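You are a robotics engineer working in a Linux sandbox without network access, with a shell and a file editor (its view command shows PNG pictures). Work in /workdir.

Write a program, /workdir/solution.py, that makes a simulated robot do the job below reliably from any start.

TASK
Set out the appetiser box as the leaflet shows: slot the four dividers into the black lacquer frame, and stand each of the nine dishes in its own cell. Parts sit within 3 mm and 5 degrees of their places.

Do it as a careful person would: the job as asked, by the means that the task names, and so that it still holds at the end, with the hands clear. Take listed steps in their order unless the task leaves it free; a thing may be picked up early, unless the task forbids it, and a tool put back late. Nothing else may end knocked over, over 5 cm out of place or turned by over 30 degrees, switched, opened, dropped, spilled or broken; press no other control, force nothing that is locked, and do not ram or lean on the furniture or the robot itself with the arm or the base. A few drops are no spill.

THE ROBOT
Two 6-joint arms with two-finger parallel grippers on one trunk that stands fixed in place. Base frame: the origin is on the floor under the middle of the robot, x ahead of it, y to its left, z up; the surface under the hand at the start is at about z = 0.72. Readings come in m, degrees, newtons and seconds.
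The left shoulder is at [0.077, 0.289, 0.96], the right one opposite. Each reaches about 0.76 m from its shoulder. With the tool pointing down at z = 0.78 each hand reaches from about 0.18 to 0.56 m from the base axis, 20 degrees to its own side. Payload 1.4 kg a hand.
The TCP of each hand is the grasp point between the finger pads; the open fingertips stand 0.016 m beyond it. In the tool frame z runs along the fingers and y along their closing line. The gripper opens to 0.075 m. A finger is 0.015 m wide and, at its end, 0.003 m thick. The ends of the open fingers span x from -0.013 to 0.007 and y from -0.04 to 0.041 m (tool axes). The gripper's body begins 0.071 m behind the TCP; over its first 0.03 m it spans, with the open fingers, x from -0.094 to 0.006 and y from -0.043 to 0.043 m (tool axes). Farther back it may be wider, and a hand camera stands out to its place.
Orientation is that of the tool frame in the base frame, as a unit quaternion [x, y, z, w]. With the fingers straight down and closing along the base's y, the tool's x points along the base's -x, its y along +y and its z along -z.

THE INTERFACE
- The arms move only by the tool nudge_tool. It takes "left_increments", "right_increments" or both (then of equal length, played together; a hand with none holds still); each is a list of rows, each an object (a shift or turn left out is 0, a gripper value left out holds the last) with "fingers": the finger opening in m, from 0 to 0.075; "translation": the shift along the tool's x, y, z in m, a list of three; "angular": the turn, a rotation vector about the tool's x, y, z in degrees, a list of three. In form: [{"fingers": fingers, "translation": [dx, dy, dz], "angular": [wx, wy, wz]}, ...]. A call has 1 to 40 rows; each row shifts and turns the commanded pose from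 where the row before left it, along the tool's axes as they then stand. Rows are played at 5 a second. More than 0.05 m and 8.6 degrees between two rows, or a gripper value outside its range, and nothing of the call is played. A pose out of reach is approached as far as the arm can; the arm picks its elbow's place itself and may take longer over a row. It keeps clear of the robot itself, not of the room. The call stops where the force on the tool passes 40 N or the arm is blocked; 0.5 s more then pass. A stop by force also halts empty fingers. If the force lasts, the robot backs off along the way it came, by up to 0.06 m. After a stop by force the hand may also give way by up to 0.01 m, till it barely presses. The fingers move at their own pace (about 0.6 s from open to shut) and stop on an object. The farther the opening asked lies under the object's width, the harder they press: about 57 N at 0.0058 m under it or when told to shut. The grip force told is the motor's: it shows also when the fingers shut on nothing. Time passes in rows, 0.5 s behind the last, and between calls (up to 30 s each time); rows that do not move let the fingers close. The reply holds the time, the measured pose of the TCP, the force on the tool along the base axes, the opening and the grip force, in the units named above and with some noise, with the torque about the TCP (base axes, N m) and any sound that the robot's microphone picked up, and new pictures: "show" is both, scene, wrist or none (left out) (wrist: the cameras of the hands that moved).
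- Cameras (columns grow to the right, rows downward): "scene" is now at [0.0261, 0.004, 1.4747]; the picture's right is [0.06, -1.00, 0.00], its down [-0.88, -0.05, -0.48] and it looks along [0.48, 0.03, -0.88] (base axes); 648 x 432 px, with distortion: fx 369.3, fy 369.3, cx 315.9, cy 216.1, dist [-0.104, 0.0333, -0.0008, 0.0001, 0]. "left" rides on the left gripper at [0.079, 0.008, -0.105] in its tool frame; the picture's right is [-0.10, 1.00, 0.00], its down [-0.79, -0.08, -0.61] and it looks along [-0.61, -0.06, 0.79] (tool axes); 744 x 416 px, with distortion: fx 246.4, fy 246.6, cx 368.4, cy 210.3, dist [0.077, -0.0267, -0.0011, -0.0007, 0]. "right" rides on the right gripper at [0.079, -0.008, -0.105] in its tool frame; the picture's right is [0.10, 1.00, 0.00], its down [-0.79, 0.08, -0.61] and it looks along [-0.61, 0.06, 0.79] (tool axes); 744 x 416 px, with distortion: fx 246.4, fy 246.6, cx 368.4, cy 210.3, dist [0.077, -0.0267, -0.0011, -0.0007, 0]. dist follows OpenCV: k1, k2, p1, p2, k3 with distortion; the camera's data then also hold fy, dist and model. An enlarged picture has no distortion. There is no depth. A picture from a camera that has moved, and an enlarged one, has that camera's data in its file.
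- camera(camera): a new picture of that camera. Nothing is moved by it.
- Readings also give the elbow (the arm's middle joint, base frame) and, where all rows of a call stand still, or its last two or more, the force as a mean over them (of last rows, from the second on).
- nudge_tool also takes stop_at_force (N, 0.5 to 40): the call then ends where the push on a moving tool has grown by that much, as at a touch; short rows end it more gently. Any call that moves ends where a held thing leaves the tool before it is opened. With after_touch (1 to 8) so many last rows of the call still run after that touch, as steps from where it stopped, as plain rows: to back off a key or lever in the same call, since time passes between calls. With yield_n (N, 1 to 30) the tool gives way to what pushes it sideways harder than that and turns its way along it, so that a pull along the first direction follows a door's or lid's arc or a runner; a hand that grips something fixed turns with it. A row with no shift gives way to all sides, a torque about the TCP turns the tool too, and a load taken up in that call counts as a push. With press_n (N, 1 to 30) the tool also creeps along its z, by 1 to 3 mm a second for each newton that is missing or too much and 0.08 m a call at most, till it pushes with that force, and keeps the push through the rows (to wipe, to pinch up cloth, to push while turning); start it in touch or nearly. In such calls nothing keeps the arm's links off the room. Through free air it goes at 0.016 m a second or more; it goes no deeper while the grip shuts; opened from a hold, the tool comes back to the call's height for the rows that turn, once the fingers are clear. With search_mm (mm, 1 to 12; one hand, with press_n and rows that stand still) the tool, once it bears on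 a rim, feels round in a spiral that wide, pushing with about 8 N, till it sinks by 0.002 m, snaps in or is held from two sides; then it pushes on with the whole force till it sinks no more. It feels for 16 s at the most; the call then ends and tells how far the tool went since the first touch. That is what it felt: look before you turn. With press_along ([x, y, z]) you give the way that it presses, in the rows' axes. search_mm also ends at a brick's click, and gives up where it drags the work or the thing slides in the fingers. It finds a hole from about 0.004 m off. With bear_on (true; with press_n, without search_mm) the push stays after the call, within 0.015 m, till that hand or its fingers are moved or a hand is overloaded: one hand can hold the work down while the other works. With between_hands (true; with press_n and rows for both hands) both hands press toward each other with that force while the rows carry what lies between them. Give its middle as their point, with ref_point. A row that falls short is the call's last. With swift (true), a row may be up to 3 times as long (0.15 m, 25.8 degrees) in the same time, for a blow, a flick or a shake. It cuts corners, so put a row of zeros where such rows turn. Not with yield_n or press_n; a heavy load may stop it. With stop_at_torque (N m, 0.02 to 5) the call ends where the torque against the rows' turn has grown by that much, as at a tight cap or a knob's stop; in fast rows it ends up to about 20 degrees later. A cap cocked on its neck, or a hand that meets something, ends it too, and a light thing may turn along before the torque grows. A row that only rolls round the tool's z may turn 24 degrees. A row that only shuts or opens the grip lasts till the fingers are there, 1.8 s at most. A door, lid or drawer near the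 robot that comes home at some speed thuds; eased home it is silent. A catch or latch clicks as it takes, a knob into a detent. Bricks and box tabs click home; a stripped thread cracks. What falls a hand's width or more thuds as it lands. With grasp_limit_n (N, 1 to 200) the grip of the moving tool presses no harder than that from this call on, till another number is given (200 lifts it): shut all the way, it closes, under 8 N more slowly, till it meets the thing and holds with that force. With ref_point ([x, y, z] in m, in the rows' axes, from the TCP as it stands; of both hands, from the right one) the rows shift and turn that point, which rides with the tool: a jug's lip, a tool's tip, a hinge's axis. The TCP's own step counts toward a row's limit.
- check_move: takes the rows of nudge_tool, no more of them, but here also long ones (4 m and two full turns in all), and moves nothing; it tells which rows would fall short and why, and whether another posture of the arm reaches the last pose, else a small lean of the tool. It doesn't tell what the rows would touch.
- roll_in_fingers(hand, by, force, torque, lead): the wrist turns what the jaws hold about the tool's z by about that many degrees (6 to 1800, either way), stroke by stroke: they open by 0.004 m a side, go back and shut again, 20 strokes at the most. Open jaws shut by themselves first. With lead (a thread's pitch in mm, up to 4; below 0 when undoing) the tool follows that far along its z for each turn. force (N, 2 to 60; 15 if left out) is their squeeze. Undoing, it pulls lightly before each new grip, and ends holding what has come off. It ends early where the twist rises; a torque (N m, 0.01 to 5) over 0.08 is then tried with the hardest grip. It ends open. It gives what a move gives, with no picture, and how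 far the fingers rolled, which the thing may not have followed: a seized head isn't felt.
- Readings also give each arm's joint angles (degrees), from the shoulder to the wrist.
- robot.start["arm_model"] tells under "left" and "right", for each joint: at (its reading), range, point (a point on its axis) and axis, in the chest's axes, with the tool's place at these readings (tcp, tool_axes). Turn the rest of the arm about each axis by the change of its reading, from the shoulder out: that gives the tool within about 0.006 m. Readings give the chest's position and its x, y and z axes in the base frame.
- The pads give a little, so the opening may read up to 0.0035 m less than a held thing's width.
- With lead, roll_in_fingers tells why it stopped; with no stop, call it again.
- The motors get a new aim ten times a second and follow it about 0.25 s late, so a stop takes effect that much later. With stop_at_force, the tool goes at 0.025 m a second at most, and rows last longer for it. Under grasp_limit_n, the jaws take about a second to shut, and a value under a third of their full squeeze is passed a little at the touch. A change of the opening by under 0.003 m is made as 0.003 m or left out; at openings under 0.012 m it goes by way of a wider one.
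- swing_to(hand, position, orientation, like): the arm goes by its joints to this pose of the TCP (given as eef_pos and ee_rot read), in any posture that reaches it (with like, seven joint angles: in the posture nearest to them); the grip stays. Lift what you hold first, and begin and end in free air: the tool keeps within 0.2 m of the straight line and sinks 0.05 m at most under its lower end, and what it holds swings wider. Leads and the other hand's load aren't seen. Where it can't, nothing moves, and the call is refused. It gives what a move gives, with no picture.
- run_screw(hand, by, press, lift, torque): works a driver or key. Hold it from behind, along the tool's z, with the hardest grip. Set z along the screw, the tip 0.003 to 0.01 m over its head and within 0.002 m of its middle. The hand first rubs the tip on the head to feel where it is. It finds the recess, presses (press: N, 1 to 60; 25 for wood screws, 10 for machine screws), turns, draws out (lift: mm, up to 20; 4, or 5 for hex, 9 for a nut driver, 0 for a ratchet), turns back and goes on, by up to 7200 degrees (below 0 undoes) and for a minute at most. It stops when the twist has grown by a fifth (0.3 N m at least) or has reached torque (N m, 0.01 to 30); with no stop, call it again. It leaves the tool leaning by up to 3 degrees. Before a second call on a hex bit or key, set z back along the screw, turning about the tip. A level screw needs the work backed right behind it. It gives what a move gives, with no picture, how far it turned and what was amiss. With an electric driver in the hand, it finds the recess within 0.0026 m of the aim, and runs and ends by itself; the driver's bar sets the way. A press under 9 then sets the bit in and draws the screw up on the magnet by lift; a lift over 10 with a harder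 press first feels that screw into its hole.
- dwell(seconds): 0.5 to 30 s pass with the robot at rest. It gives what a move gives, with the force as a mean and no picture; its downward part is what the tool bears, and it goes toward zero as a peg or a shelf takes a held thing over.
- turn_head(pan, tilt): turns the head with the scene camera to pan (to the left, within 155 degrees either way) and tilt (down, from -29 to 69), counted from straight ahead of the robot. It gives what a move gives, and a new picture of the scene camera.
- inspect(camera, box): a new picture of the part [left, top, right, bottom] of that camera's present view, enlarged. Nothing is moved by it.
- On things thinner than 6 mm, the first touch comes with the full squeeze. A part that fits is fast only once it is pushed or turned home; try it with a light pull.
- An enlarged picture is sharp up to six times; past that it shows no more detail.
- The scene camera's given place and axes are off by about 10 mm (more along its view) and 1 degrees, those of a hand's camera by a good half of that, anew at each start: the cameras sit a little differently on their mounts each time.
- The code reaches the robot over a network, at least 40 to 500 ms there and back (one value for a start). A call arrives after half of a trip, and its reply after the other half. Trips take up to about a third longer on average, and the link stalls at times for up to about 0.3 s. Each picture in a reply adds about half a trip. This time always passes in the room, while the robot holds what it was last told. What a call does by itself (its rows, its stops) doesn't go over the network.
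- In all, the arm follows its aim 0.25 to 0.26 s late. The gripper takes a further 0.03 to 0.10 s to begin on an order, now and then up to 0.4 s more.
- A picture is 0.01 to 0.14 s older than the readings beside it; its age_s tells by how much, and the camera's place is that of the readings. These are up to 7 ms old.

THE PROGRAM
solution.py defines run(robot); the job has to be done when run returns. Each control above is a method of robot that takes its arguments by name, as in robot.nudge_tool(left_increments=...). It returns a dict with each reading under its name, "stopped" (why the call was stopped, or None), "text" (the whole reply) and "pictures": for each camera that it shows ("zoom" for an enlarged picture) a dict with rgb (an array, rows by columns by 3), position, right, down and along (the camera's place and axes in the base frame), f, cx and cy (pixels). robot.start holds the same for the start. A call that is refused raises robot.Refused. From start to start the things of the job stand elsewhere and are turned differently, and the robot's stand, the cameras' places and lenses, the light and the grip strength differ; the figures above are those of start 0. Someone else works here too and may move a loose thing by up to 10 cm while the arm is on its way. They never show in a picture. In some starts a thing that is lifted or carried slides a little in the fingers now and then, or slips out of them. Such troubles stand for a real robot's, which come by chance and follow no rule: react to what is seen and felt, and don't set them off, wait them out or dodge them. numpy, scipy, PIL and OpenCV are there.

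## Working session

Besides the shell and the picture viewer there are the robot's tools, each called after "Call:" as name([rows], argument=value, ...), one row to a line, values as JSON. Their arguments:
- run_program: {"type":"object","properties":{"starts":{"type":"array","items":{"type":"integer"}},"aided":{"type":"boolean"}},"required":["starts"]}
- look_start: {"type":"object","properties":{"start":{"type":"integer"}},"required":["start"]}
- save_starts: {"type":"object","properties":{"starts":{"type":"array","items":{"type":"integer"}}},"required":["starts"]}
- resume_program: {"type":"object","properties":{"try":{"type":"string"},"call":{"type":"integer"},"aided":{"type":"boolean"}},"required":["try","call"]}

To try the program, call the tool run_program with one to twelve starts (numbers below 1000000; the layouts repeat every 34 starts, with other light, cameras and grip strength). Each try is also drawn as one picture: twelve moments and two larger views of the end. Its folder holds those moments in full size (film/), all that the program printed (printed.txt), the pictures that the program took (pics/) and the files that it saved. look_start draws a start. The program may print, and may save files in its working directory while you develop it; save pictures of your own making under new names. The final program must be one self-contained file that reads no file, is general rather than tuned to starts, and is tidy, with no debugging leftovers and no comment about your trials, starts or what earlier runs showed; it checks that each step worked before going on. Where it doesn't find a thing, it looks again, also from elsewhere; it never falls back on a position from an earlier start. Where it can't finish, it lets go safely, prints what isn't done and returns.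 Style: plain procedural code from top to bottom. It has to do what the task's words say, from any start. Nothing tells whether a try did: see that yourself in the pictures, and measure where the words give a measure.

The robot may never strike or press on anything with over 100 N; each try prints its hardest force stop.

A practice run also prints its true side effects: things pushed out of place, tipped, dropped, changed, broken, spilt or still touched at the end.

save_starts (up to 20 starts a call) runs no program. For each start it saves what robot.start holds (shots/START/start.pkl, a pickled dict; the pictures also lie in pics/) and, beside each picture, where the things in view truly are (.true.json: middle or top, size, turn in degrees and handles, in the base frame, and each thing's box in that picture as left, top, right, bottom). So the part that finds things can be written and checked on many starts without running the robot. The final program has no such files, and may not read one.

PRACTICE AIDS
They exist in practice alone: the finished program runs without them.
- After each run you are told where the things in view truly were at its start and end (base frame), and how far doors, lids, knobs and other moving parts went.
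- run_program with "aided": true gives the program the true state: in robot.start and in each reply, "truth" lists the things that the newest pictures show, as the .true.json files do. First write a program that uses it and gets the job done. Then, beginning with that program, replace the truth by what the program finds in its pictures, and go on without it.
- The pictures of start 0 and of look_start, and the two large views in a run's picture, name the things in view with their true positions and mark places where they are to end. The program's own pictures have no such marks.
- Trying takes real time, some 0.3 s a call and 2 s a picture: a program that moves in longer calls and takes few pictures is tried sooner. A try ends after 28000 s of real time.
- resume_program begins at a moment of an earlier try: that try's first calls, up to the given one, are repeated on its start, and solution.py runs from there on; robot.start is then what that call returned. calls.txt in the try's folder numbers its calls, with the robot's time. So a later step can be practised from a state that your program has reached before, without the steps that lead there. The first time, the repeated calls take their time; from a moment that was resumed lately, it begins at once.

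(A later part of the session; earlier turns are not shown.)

Call:
resume_program(try="027_start115", call=668, aided=true)

```text
start 115: the program ran to its end; ended at 1015 s after 61 calls; force stops 0; side effects: none; picture: runs/033_start115/film.png
truly, at the start (base frame, m): lacquer frame middle [0.557, 0.115, 0.735], turned -97.0 degrees; red divider middle [0.54, 0.448, 0.735], turned 0.0 degrees; pale divider middle [0.54, 0.396, 0.735], turned 0.0 degrees; red divider middle [0.54, 0.344, 0.735], turned 0.0 degrees; pale divider middle [0.54, 0.292, 0.735], turned 0.0 degrees; edamame dish middle [0.461, -0.235, 0.742], turned 23.0 degrees; tofu dish middle [0.641, -0.129, 0.742], turned -95.0 degrees; pumpkin dish middle [0.568, -0.107, 0.742], turned -92.0 degrees; black bean dish middle [0.39, -0.084, 0.742], turned -120.0 degrees; radish dish middle [0.535, -0.402, 0.742], turned 172.0 degrees; roe dish middle [0.47, -0.07, 0.742], turned -173.0 degrees; omelette dish middle [0.702, -0.371, 0.742], turned -53.0 degrees; cucumber dish middle [0.383, -0.321, 0.742], turned 123.0 degrees; plum dish middle [0.73, -0.122, 0.742], turned -29.0 degrees
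truly, at the end (base frame, m): lacquer frame middle [0.432, -0.005, 0.735], turned -91.0 degrees; red divider middle [0.395, -0.004, 0.739], turned -91.0 degrees; pale divider middle [0.432, 0.032, 0.739], turned -1.0 degrees; red divider middle [0.469, -0.005, 0.739], turned -91.0 degrees; pale divider middle [0.432, -0.042, 0.739], turned -1.0 degrees; edamame dish middle [0.507, 0.068, 0.75], turned 52.0 degrees; tofu dish middle [0.507, -0.007, 0.75], turned -77.0 degrees; pumpkin dish middle [0.504, -0.079, 0.75], turned -86.0 degrees; black bean dish middle [0.434, 0.069, 0.75], turned -108.0 degrees; radish dish middle [0.432, -0.005, 0.75], turned -134.0 degrees; roe dish middle [0.431, -0.077, 0.75], turned -171.0 degrees; omelette dish middle [0.36, 0.07, 0.75], turned 24.0 degrees; cucumber dish middle [0.358, -0.003, 0.75], turned 172.0 degrees; plum dish middle [0.358, -0.076, 0.75], turned -5.0 degrees
```

```bash
cd /workdir && ls && ls dev tools && wc -l dev/*.py && cat dev/p1_base.py dev/p2_move.py
```

```text
dev
dev_ctx4
dev_ctx5
pics
runs
shots
solution.py
start0
tmp
tools
dev:
dbg.py
e1.py
e10.py
e11.py
e12.py
e13.py
e14.py
e15.py
e2.py
e3.py
e4.py
e5.py
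e6.py
e7.py
e8.py
e9.py
exp_common.py
kin.py
p1_base.py
p2_move.py
p3_see.py
p4_things.py
p5_bars.py
p6_survey.py
p7_plan.py
p8_dishes.py
p9_main.py
vis0.py

tools:
bars.sh
ed.py
lay.py
mk.sh
mont.py
o2.py
off.py
probe.py
refit.py
sum.py
summ.py
sv.py
   65 dev/dbg.py
   22 dev/e1.py
   20 dev/e10.py
   27 dev/e11.py
   14 dev/e12.py
   10 dev/e13.py
   16 dev/e14.py
    9 dev/e15.py
   13 dev/e2.py
   27 dev/e3.py
   17 dev/e4.py
   17 dev/e5.py
   16 dev/e6.py
   13 dev/e7.py
   22 dev/e8.py
   31 dev/e9.py
   39 dev/exp_common.py
   26 dev/kin.py
  206 dev/p1_base.py
   98 dev/p2_move.py
  154 dev/p3_see.py
  156 dev/p4_things.py
  196 dev/p5_bars.py
  133 dev/p6_survey.py
  130 dev/p7_plan.py
  267 dev/p8_dishes.py
  240 dev/p9_main.py
   66 dev/vis0.py
 2050 total
"""Sets out the appetiser box: four dividers into the frame, nine dishes into their cells.

Poses are 4x4 matrices in the base frame, lengths are metres, angles are degrees.
The arms' readings are several degrees off, so every picture of the frame also
refines a small error model of the arms and cameras, and all fine moves are
steered by what the hand's own camera sees.
"""
from contextlib import suppress
from itertools import islice, product
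from types import SimpleNamespace

import cv2
import numpy as np
from numpy.linalg import inv, norm
from scipy.optimize import linear_sum_assignment
from scipy.spatial.transform import Rotation

# ---------------------------------------------------------------- the parts

TABLE = 0.72
FRAME_HALF, FRAME_INNER, FRAME_TOP, FRAME_FLOOR = 0.117, 0.108, 0.030, 0.008
FRAME_FOOT, GOLD_LINE, GROOVE = 0.0017, (0.0233, 0.0259), 0.03667
BAR_HALF, BAR_THICK, BAR_HEIGHT = 0.1115, 0.005, 0.022
DISH_RADIUS, DISH_INNER, DISH_RIM, DISH_TOP = 0.026, 0.0231, 0.0384, 0.046

# ---------------------------------------------------------------- geometry

UP = np.array([0.0, 0.0, 1.0])
FINGERS_DOWN = np.diag([-1.0, 1.0, -1.0])
SIDE = {"left": 1, "right": -1}
OTHER = {"left": "right", "right": "left"}


def pose(position=(0, 0, 0), rotation=None):
    T = np.eye(4)
    T[:3, 3] = position
    if rotation is not None:
        T[:3, :3] = rotation
    return T


def turned(yaw=0.0, tilt=0.0, roll=0.0):
    return Rotation.from_euler("ZYX", [yaw, -tilt, roll], degrees=True).as_matrix()


def tool_pose(position, yaw=0.0, tilt=0.0, roll=0.0):
    """Fingers down, camera facing along yaw; a positive tilt swings the fingers that way."""
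    return pose(position, turned(yaw, tilt, roll) @ FINGERS_DOWN)


def tool_angles(T):
    return Rotation.from_matrix(T[:3, :3] @ FINGERS_DOWN).as_euler("ZYX", degrees=True) * [1, -1, 1]


def heading(vector):
    return float(np.degrees(np.arctan2(vector[1], vector[0])))


def wrapped(angle, period=360.0):
    return (angle + period / 2) % period - period / 2


def shifted(T, shift):
    return pose(shift) @ T


def twist(v):
    return pose(v[:3], cv2.Rodrigues(np.array(v[3:], float))[0])


def untwist(T):
    return np.r_[T[:3, 3], Rotation.from_matrix(T[:3, :3]).as_rotvec()]


def apply(T, points):
    return np.asarray(points) @ T[:3, :3].T + T[:3, 3]


def spread(shift, angle):
    """Covariance of a pose from its standard deviations along and about its own axes."""
    return np.diag(np.r_[np.broadcast_to(shift, 3), np.radians(np.broadcast_to(angle, 3))] ** 2)


# ---------------------------------------------------------------- the arms

UPPER_ARM, FOREARM, ELBOW_BEND = 0.264, 0.2523, 13.75
ARM_BASE = {hand: np.array([0.06, 0.3 * side]) for hand, side in SIDE.items()}


def arm_posture(hand, T):
    """Joint angles, spare reach, and a point and axis of each joint, for a tool pose."""
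    base = np.r_[ARM_BASE[hand], 0.96]
    wrist = apply(T, [-0.043, 0.0, -0.167])
    swing = heading(wrist - base)
    out, across = turned(swing)[:, 0], turned(swing)[:, 1]
    pitch = np.arctan2(T[:3, 2] @ out, T[2, 2]) % (2 * np.pi)
    shoulder = base + 0.02 * out
    knuckle = wrist - 0.0737 * (np.sin(pitch) * out + np.cos(pitch) * UP)
    span = norm(knuckle - shoulder)
    bend = np.arccos(np.clip((span**2 - UPPER_ARM**2 - FOREARM**2) / (2 * UPPER_ARM * FOREARM), -1, 1))
    lift = np.arctan2((knuckle - shoulder) @ out, knuckle[2] - shoulder[2])
    lift -= np.arctan2(FOREARM * np.sin(bend), UPPER_ARM + FOREARM * np.cos(bend))
    elbow = shoulder + UPPER_ARM * (np.sin(lift) * out + np.cos(lift) * UP)
    lean_axis = np.cos(pitch) * out - np.sin(pitch) * UP
    angles = np.degrees([lift, bend, pitch - lift - bend, np.arcsin(np.clip(T[:3, 2] @ across, -1, 1)),
                         np.arctan2(lean_axis @ T[:3, 1], lean_axis @ T[:3, 0])])
    angles += [0, ELBOW_BEND, -ELBOW_BEND, 0, 0]
    joints = [(base, UP), (shoulder, across), (elbow, across), (knuckle, across),
              (wrist, lean_axis), (wrist, T[:3, 2])]
    return angles, UPPER_ARM + FOREARM - span, joints


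def leeway(hand, T):
    """The least of the spare reach and the camera's room to the arm's base in mm, and the joints' in degrees."""
    (lift, bend, nod, lean, roll), spare, _ = arm_posture(hand, T)
    spare = min(spare, norm(apply(T, [0.079, 0, -0.105])[:2] - ARM_BASE[hand]) - 0.15)
    return min(1000 * spare, 118 - lift, lift + 60, 165 - bend, 88 - abs(nod), 80 - abs(lean), 118 - abs(roll))


# ---------------------------------------------------------------- the error model

OFFSETS = {"left": slice(0, 6), "right": slice(6, 12)}
PLAY = {"left": slice(12, 18), "right": slice(18, 24)}
MOUNT = {"left": slice(24, 30), "right": slice(30, 36), "scene": slice(36, 42)}
FRAME, TARGET, HELD = slice(42, 45), slice(45, 48), slice(48, 54)
PLAY_SIZE = np.radians([0.35, 0.3, 0.35, 0.5, 0.4, 0.4])


def first_belief():
    """The state and its covariance: joint offsets, joint play, camera mounts, then the x, y and turn
    of the frame and of the thing to be picked next, and the shift of a held thing in the fingers."""
    offsets = np.radians([1.0, 2.0, 2.0, 3.0, 3.0, 3.5])
    mount = np.r_[0.0035, 0.0035, 0.0075, np.radians([0.5] * 3)]
    head = np.r_[0.010, 0.010, 0.015, np.radians([1.0] * 3)]
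    sizes = np.r_[offsets, offsets, PLAY_SIZE, PLAY_SIZE, mount, mount, head, np.full(12, 0.01)]
    return np.zeros(len(sizes)), np.diag(sizes**2)


def true_tool(state, hand, reading):
    T = np.eye(4)
    for (point, axis), error in zip(arm_posture(hand, reading)[2], state[OFFSETS[hand]] + state[PLAY[hand]]):
        turn = cv2.Rodrigues(axis * error)[0]
        T = T @ pose(point - turn @ point, turn)
    return T @ reading


def reading_for(bot, hand, goal):
    """The pose to command so that the tool truly comes to the goal."""
    reading = goal
    for _ in range(4):
        reading = reading @ inv(true_tool(bot.state, hand, reading)) @ goal
    return reading


def true_camera(bot, state, view):
    T = view.pose
    if view.camera in SIDE:
        mount = bot.mount[view.camera]
        T = true_tool(state, view.camera, T @ inv(mount)) @ mount
    return T @ twist(state[MOUNT[view.camera]])


def camera_on_tool(bot, state, hand):
    return bot.mount[hand] @ twist(state[MOUNT[hand]])


def on_table(place, height=0.0):
    x, y, turn = place
    return pose([x, y, TABLE + height], turned(np.degrees(turn)))


def in_hand(bot, state):
    return twist(state[HELD]) @ bot.grasp


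def slopes(predict, state):
    """A predicted pose, and how it changes with each entry of the state."""
    T = predict(state)
    back = inv(T)
    return T, np.array([untwist(back @ predict(state + 1e-6 * e)) / 1e-6 for e in np.eye(len(state))]).T


def loosen(bot, part, sizes, keep=0.0):
    """Forgets what is known of a part of the state, but for the share that is kept."""
    bot.cov[part, :] *= keep
    bot.cov[:, part] *= keep
    bot.cov[part, part] += (1 - keep**2) * np.diag(np.square(sizes))


def assume(bot, part, values, sizes):
    bot.state[part] = values
    loosen(bot, part, sizes)


def learn(bot, predict, fit):
    """Iterated Kalman update of the state from a pose fitted in a picture."""
    noise = inv(fit.weight + inv(spread(1.0, 90))) + spread(0.00015, 0.04)
    state = bot.state
    for _ in range(3):
        T, H = slopes(predict, state)
        gain = bot.cov @ H.T @ inv(H @ bot.cov @ H.T + noise)
        state = bot.state + gain @ (untwist(inv(T) @ fit.pose) + H @ (state - bot.state))
    keep = np.eye(len(state)) - gain @ H
    bot.state, bot.cov = state, keep @ bot.cov @ keep.T + gain @ noise @ gain.T


# ---------------------------------------------------------------- moving

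class Trouble(Exception):
    """A step did not work out."""


def read_pose(reply, hand):
    return pose(reply[hand + "_eef_pos"], Rotation.from_quat(reply[hand + "_ee_rot"]).as_matrix())


def tool_now(bot, hand):
    return true_tool(bot.state, hand, read_pose(bot.reply, hand))


def opening(bot, hand):
    return bot.reply[hand + "_width"]


def line_between(start, end, step, turn):
    """Poses along a straight line, with yaw, tilt and roll changing evenly."""
    a, b = tool_angles(start), tool_angles(end)
    count = int(max(1, np.ceil(norm(end[:3, 3] - start[:3, 3]) / step), np.ceil(np.abs(b - a).sum() / turn)))
    return [tool_pose(start[:3, 3] + (end[:3, 3] - start[:3, 3]) * i / count, *(a + (b - a) * i / count))
            for i in range(1, count + 1)]


def commands_for(bot, hand, goals, step, turn=7.0):
    commands = [bot.command[hand]]
    for goal in goals:
        commands += line_between(commands[-1], reading_for(bot, hand, goal), step, turn)
    return commands[1:]


def as_rows(last, commands):
    """The rows that lead through commanded poses, rounded as the robot takes them, and where they end."""
    rows = []
    for command in commands:
        step = untwist(inv(last) @ command)
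        shift, turn = step[:3].round(4), np.degrees(step[3:]).round(1)
        rows.append({"translation": shift.tolist(), "angular": turn.tolist()})
        last = last @ twist(np.r_[shift, np.radians(turn)])
    return rows, last


def can_reach(bot, hand, *goals):
    """Asks the robot whether the tool gets through these true poses."""
    rows, _ = as_rows(bot.command[hand], commands_for(bot, hand, goals, 0.2, 45))
    return "every row is in reach" in bot.robot.check_move(**{hand + "_increments": rows[:40]})["text"]


def can_get_to(bot, hand, goal):
    """Whether the tool can come down onto a pose from above."""
    return can_reach(bot, hand, shifted(goal, 0.07 * UP), goal)


def play(bot, hand, commands, fingers=None, **options):
    for first in range(0, len(commands), 40):
        rows, last = as_rows(bot.command[hand], commands[first:first + 40])
        if fingers is not None:
            rows[0]["fingers"] = float(fingers)
        bot.reply = bot.robot.nudge_tool(**{hand + "_increments": rows}, **options)
        reading = read_pose(bot.reply, hand)
        note('        lag', mm((reading - last)[:3, 3]))
        if bot.reply["stopped"] or "out of reach" in bot.reply["text"] or norm((reading - last)[:3, 3]) > 0.025:
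            bot.command, bot.adrift = {side: read_pose(bot.reply, side) for side in SIDE}, set(SIDE)
            raise Trouble(bot.reply["stopped"] or f"the {hand} hand fell short of its goal")
        bot.command[hand] = last


def move(bot, hand, *goals, step=0.03, fingers=None, **options):
    """Takes the tool along straight lines through true poses."""
    play(bot, hand, commands_for(bot, hand, goals, step), fingers, **options)


def swing_home(bot, hand):
    """Rows are relative, and a stop leaves the commanded pose unknown; a swing on the spot fixes it again."""
    T = bot.command[hand]
    bot.reply = bot.robot.swing_to(hand=hand, position=T[:3, 3].tolist(), like=bot.reply[hand + "_joint angles"],
                                   orientation=Rotation.from_matrix(T[:3, :3]).as_quat().tolist())
    bot.adrift.discard(hand)


def grip(bot, hand, width, **options):
    play(bot, hand, [bot.command[hand]], width, **options)
    return opening(bot, hand)


def rise(bot, hand, height=0.04):
    move(bot, hand, shifted(tool_now(bot, hand), height * UP), step=0.01)


def carry(bot, hand, *goals, **options):
    """Takes the held thing through true poses."""
    move(bot, hand, *[goal @ inv(in_hand(bot, bot.state)) for goal in goals], **options)


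def held_now(bot, hand):
    return tool_now(bot, hand) @ in_hand(bot, bot.state)
```

```bash
cd /workdir && cat dev/p3_see.py dev/p4_things.py
```

```text
# ---------------------------------------------------------------- pictures

EDGE_BIAS = 0.5  # pixels by which blur may move all edges of a picture outward or inward


def make_view(picture, camera):
    axes = Rotation.from_matrix(np.array([picture["right"], picture["down"], picture["along"]]).T)
    return SimpleNamespace(
        camera=camera, pose=pose(picture["position"], axes.as_matrix()), rgb=picture["rgb"],
        tone=cv2.GaussianBlur(np.sqrt(picture["rgb"].astype(np.float32) + 4), (0, 0), 0.7),
        focal=np.array([picture["f"], picture.get("fy", picture["f"])]),
        centre=np.array([picture["cx"], picture["cy"]]), dist=picture.get("dist"),
        size=np.array(picture["rgb"].shape[1::-1]), hidden=np.zeros(picture["rgb"].shape[:2], np.uint8))


def project(view, points):
    """Pixels of points that are given in the camera's axes."""
    xy = points[..., :2] / np.maximum(points[..., 2:], 1e-3)
    if view.dist is not None:
        k1, k2, p1, p2 = view.dist[:4]
        x, y = np.clip(xy[..., 0], -2, 2), np.clip(xy[..., 1], -2, 2)
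        r2 = np.minimum(x * x + y * y, 3.2)
        xy = xy * (1 + k1 * r2 + k2 * r2 * r2)[..., None] + np.stack(
            [2 * p1 * x * y + p2 * (r2 + 2 * x * x), p1 * (r2 + 2 * y * y) + 2 * p2 * x * y], -1)
    return xy * view.focal + view.centre


def sample(image, pixels):
    pixels = pixels.astype(np.float32)
    return cv2.remap(image, pixels[..., 0], pixels[..., 1], cv2.INTER_LINEAR, borderMode=cv2.BORDER_REPLICATE)


def is_clear(view, pixels):
    inside = (pixels > 2).all(-1) & (pixels < view.size - 3).all(-1)
    column, row = np.moveaxis(np.clip(np.round(pixels), 0, view.size - 1).astype(int), -1, 0)
    return inside & (view.hidden[row, column] == 0)


def hide(view, points, margin):
    """Marks the convex hull of points (camera's axes) as covered."""
    pixels = np.clip(project(view, points[points[:, 2] > 0.01]), -5000, 5000)
    if len(pixels) > 2:
        hull = cv2.convexHull(np.round(pixels).astype(np.int32))
        cv2.fillConvexPoly(view.hidden, hull, 1)
        cv2.polylines(view.hidden, [hull], True, 1, int(2 * margin + 1))


def edge(start, end, count, tint=(0, 0, 0)):
    """Points on a straight edge, each with the edge's direction and its tint.

    The tint is the colour mix that rises across the edge, from its left to its right as the eye
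    sees it; with none, any change of colour counts.
    """
    start, end = np.array(start, float), np.array(end, float)
    points = start + ((np.arange(count) + 0.5) / count)[:, None] * (end - start)
    return np.hstack([points, np.tile(np.r_[(end - start) / norm(end - start), tint], (count, 1))])


def box_outline(low, high, eye, spacing, tint):
    """The silhouette of a box, anticlockwise as the eye sees it."""
    middle, half = np.add(low, high) / 2, np.subtract(high, low) / 2
    faces = [(normal, (eye - middle) @ normal > half @ np.abs(normal)) for normal in np.r_[np.eye(3), -np.eye(3)]]
    edges = []
    for front in [normal for normal, seen in faces if seen]:
        for back in [normal for normal, seen in faces if not seen and normal @ front == 0]:
            centre, reach = middle + (front + back) * half, np.cross(front, back) * (half - 0.0004)
            edges.append(edge(centre - reach, centre + reach, max(8, int(2 * norm(reach) / spacing)), tint))
    return np.vstack(edges)


def edge_profiles(view, T, edges, span):
    """For each model point in view: the contrast along its normal, and how the pose shifts it there."""
    pixels = project(view, apply(T, edges[:, :3]))
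    usable = (apply(T, edges[:, :3])[:, 2] > 0.02) & is_clear(view, pixels)
    (points, along, tints), pixels = np.hsplit(edges[usable], 3), pixels[usable]
    steps = np.arange(-span, span + 0.01, 0.25 if span < 8 else 0.5)
    if not len(points):
        return steps, np.zeros((0, len(steps))), np.zeros((0, 6))
    tangent = project(view, apply(T, points + 1e-5 * along)) - pixels
    normal = tangent[:, ::-1] * [-1, 1] / (norm(tangent, axis=1, keepdims=True) + 1e-12)
    slope = np.stack([((project(view, apply(T @ twist(1e-6 * e), points)) - pixels) * normal).sum(1) / 1e-6
                      for e in np.eye(6)], 1)
    line = pixels[:, None] + steps[None, :, None] * normal[:, None]
    change = sample(view.tone, line + normal[:, None]) - sample(view.tone, line - normal[:, None])
    contrast = np.where(tints.any(1)[:, None], np.maximum((change * tints[:, None]).sum(2), 0), norm(change, axis=2) / 1.5)
    return steps, contrast * is_clear(view, line), slope


def search_edges(view, T, edges, cov, span):
    """Coarse stage: the likeliest pose near T, by drawing poses in ever narrower rounds."""
    steps, contrast, slope = edge_profiles(view, T, edges, span)
    if len(slope) < 8:
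        return T
    strength = np.tanh(contrast / 3.5).astype(np.float32)
    random, prior = np.random.default_rng(0), inv(cov)
    mean, width = np.zeros(6), cov
    for blur in span * np.array([0.16, 0.11, 0.08, 0.05, 0.035, 0.025]):
        soft = cv2.GaussianBlur(strength, (0, 1), max(blur, 0.6) / (steps[1] - steps[0]))
        draws = random.multivariate_normal(mean, width, 1500, check_valid="ignore")
        index = np.round((draws @ slope.T + span) / (steps[1] - steps[0])).astype(int)
        score = (soft[np.arange(len(slope)), np.clip(index, 0, len(steps) - 1)].sum(1) / (soft.max() + 1e-6)
                 - 0.5 * ((draws @ prior) * draws).sum(1))
        best = draws[np.argsort(-score)[:50]]
        mean, width = best.mean(0), 1.3 * np.cov(best.T) + 1e-5 * cov
    return T @ twist(mean)


def refine_edges(views, T, guess, cov, outline):
    """Fine stage: robust least squares from T on the nearest edges."""
    prior = np.eye(6 + len(views)) / EDGE_BIAS**2
    prior[:6, :6] = inv(cov)
    for span in (6, 3, 2):
        offsets, trust, rows = [], [], []
        for view, own in zip(views, np.eye(len(views))):
            steps, contrast, slope = edge_profiles(view, T, outline(inv(T)[:3, 3]), span)
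            peak = np.clip((contrast * np.exp(-0.5 * (steps / span) ** 2)).argmax(1), 1, len(steps) - 2)
            before, top, after = (contrast[np.arange(len(peak)), peak + i] for i in (-1, 0, 1))
            vertex = np.clip(0.5 * (before - after) / np.minimum(before - 2 * top + after, -1e-6), -2, 2)
            offsets.append(steps[peak] + 0.25 * vertex)
            trust.append(np.tanh(top / 1.5) ** 2 * (top > 0.35))
            rows.append(np.hstack([slope, np.tile(own, (len(slope), 1))]))
        offsets, trust, slope = np.concatenate(offsets), np.concatenate(trust), np.vstack(rows)
        drift, change = np.r_[untwist(inv(guess) @ T), np.zeros(len(views))], np.zeros(len(prior))
        for round_ in range(8):
            miss = offsets - slope @ change
            weights = trust / (1 + (miss / max(0.5, span / 2 / (round_ + 1))) ** 2) ** 2 / 0.6**2
            weight = slope.T @ (slope * weights[:, None])
            change = np.linalg.solve(weight + prior, slope.T @ (weights * offsets) - prior @ drift)
        T = T @ twist(change[:6])
    weight = weight[:6, :6] - weight[:6, 6:] @ inv((weight + prior)[6:, 6:]) @ weight[6:, :6]
    found = int(((np.abs(miss) < 0.8) & (trust > 0.1)).sum())
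    drift = untwist(inv(guess) @ T)
    return SimpleNamespace(pose=T, weight=weight / max(1, found / 60), found=found, share=found / max(len(miss), 1),
                           merit=found - 0.5 * drift @ prior[:6, :6] @ drift)


def fit_edges(views, guess, cov, outline, spans=(45, 18)):
    """Fits the pose of a thing in the camera's axes to pictures taken from one place.

    outline(eye) gives the thing's visible edges. The result holds the pose, the weight of the
    evidence for it, and how many of the edge points in view were found where the pose puts them.
    """
    def search(T, first):
        for span in spans[first:]:
            T = search_edges(views[0], T, outline(inv(T)[:3, 3]), cov * (span / spans[0]) ** 2, span)
        return refine_edges(views, T, guess, cov, outline)

    fits = [search(guess, first) for first in range(len(spans) + 1)]
    if max(fits, key=lambda fit: fit.merit).share < 0.65:
        draws = np.random.default_rng(0).multivariate_normal(np.zeros(6), cov / 2, 6, check_valid="ignore")
        fits += [search(guess @ twist(draw), 0) for draw in np.r_[draws, -draws]]
    return max(fits, key=lambda fit: fit.merit)


# ---------------------------------------------------------------- the fingers and the frame in pictures

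GOLD, NOT_GOLD = (1.0, 0.3, -1.3), (0.0, 0.4, 0.6)
BAR_ON_BLACK = {"red": (-1.0, 0.2, 0.0), "pale": (-0.4, -0.4, -0.2)}
DISH_HULL = np.array([[radius * np.cos(angle), radius * np.sin(angle), height] for angle in np.arange(12) * np.pi / 6
                      for radius, height in ((0.022, 0.0), (0.029, 0.02), (0.029, 0.042))])
FINGER_CORNERS = np.array([  # in the tool's axes, y counted outward from the pad
    [0.0056, 0.0, 0.0160], [0.0071, 0.0026, 0.0158], [0.0106, 0.0055, -0.0164], [0.0133, 0.0197, -0.0580],
    [0.0137, 0.0, -0.0664], [-0.0049, 0.0, 0.0174], [-0.0422, 0.0, -0.0383], [0.0137, 0.0260, -0.0664]])


def finger_corners(width, side):
    return (FINGER_CORNERS + [0, width / 2, 0]) * [1, side, 1]


def finger_outline(width):
    edges = []
    for side in (-1, 1):
        corners = finger_corners(width, side)
        for a, b, count in ((0, 1, 3), (1, 2, 14), (2, 3, 16), (0, 4, 14), (5, 6, 24)):
            edges.append(edge(corners[a], corners[a] + 0.85 * (corners[b] - corners[a]), count))
    return np.vstack(edges)


def box_corners(low, high):
    return np.array([[x, y, z] for x in (low[0], high[0]) for y in (low[1], high[1]) for z in (low[2], high[2])])


def hide_grippers(bot, view):
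    room = inv(true_camera(bot, bot.state, view))
    for hand in SIDE:
        tool = inv(camera_on_tool(bot, bot.state, hand)) if hand == view.camera else room @ tool_now(bot, hand)
        margin = (3.5 if hand == view.camera else 2.0) * view.focal[0] / 246
        for side in (-1, 1):
            corners = finger_corners(opening(bot, hand), side)
            hide(view, apply(tool, corners[[0, 1, 2, 4, 5, 6]]), margin)
            hide(view, apply(tool, corners[[2, 3, 4, 6, 7]]), margin)
        if hand == view.camera:
            hide(view, apply(tool, box_corners([-0.03, -0.075, -0.12], [0.015, 0.075, -0.062])), margin)
        else:
            hide(view, apply(tool, box_corners([-0.094, -0.045, -0.2], [0.015, 0.045, -0.066])), margin)
            hide(view, apply(tool, box_corners([0.0, -0.02, -0.135], [0.1, 0.02, -0.095])), margin)


def look(bot, camera, box=None):
    """A new picture, enlarged if a box is given, with the grippers masked."""
    if box is None:
        view = make_view(bot.robot.camera(camera=camera)["pictures"][camera], camera)
        bot.lens[camera] = view
    else:
        view = make_view(bot.robot.inspect(camera=camera, box=[int(v) for v in box])["pictures"]["zoom"], camera)
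    hide_grippers(bot, view)
    if camera in SIDE:
        travel = norm(untwist(inv(bot.last_look[camera]) @ view.pose) * [1, 1, 1, 0.2, 0.2, 0.2])
        loosen(bot, PLAY[camera], PLAY_SIZE, keep=0.2 + 0.8 * np.exp(-travel / 0.03))
        bot.last_look[camera] = view.pose
    return view


def look_at(bot, camera, points, margin=12):
    """A picture enlarged on some points of the room."""
    lens = bot.lens[camera]
    view = lens if camera == "scene" else SimpleNamespace(
        camera=camera, pose=read_pose(bot.reply, camera) @ bot.mount[camera])
    pixels = np.clip(project(lens, apply(inv(true_camera(bot, bot.state, view)), points)), 0, lens.size)
    low, high = pixels.min(0) - margin, pixels.max(0) + margin
    size = np.clip(((high - low) / lens.size).max(), 0.2, 1.0) * lens.size
    corner = np.clip((low + high - size) / 2, 0, lens.size - size)
    return look(bot, camera, np.r_[corner, corner + size])


def calibrate_fingers(bot, view):
    """Learns from the open fingers in the picture how the camera sits on the hand."""
    hand = view.camera

    def predict(state):
        return inv(camera_on_tool(bot, state, hand))

    bare = SimpleNamespace(**{**vars(view), "hidden": np.zeros_like(view.hidden)})
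    guess, H = slopes(predict, bot.state)
    fit = fit_edges([bare], guess, H @ bot.cov @ H.T + spread(0.001, 0.2),
                    lambda eye: finger_outline(opening(bot, hand)), (30, 10))
    if fit.share > 0.8:
        learn(bot, predict, fit)
    return fit.share > 0.8


def see(bot, views, place, outline, least, slack=None, spans=(45, 18)):
    """Fits a thing whose pose is place(state), and learns from it if enough of its edges are there.

    least is the count and the share of edge points that must be found. slack names a part of the
    state and how far it may have jumped since the last look.
    """
    def predict(state):
        return inv(true_camera(bot, state, views[0])) @ place(state)

    def surprise(cov):
        miss = untwist(inv(guess) @ fit.pose)
        return np.sqrt(miss @ inv(cov + inv(fit.weight + inv(spread(1.0, 90)))) @ miss)

    guess, H = slopes(predict, bot.state)
    expected, jump = H @ bot.cov @ H.T + spread(0.0003, 0.1), np.zeros_like(bot.cov)
    fit = fit_edges(views, guess, 2 * expected, outline, spans)
    if slack is not None:
        jump[slack[0], slack[0]] = np.diag(np.square(slack[1]))
        wide = fit_edges(views, guess, 2 * expected + H @ jump @ H.T, outline, spans)
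        fit = wide if wide.found > 1.15 * fit.found else fit
    debug(views, fit, outline, (surprise(expected), surprise(expected + H @ jump @ H.T)), guess, expected, H @ jump @ H.T, spans)
    if fit.found < least[0] or fit.share < least[1] or surprise(expected + H @ jump @ H.T) > 6.5:
        return False
    if surprise(expected) > 4.0:
        bot.cov += jump
    learn(bot, predict, fit)
    return True


def frame_outline(eye, seated):
    """The walls with their gold line, and the far upper edge of each divider that is in.

    Seen at a grazing angle a wall mirrors the table, and only its upper edge shows.
    """
    edges = []
    for quarter in range(4):
        turn = turned(90 * quarter)
        facing = (eye @ turn[:, 0] - FRAME_HALF) / eye[2]
        lines = [(FRAME_HALF, FRAME_TOP, 30 if facing > 0.33 else 70, 1, NOT_GOLD)]
        if facing < 0:
            lines += [(FRAME_INNER, FRAME_TOP, 20, 1, NOT_GOLD)]
        if facing > 0.2:
            lines += [(FRAME_HALF, GOLD_LINE[1], 30, 1, GOLD), (FRAME_HALF, GOLD_LINE[0], 30, -1, GOLD)]
        if facing > 0.33:
            lines += [(FRAME_HALF, FRAME_FOOT, 60, 1, NOT_GOLD)]
        for half, height, count, way, tint in lines:
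            ends = np.array([[half, end * way * (half - 0.003), height] for end in (-1, 1)])
            edges.append(edge(*(ends @ turn.T), count, tint))
    for colour, turn, offset in seated:
        far = np.sign(offset - eye @ turned(turn)[:, 1])
        ends = np.array([[end * far, offset + far * BAR_THICK / 2, FRAME_TOP] for end in (0.105, -0.105)])
        edges.append(edge(*(ends @ turned(turn).T), 70, BAR_ON_BLACK[colour]))
    return np.vstack(edges)


def frame_corners(bot):
    return apply(on_table(bot.state[FRAME]), box_corners([-0.12, -0.12, 0], [0.12, 0.12, 0.05]))


def see_frame(bot, views, carried=None):
    """Locates the frame by what the dishes, a carried one too, leave in sight of it."""
    room = inv(true_camera(bot, bot.state, views[0]))
    dishes = [on_table(np.r_[spot, 0], foot_height(bot, spot)) for spot in bot.dishes.values()]
    views = [SimpleNamespace(**{**vars(view), "hidden": view.hidden.copy()}) for view in views]
    for view in views:
        for T in dishes + ([] if carried is None else [carried]):
            hide(view, apply(room @ T, DISH_HULL), 1)
    return see(bot, views, lambda state: on_table(state[FRAME]), lambda eye: frame_outline(eye, bot.seated),
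               (60, 0.5), (FRAME, (0.004, 0.004, 0.03)))
```

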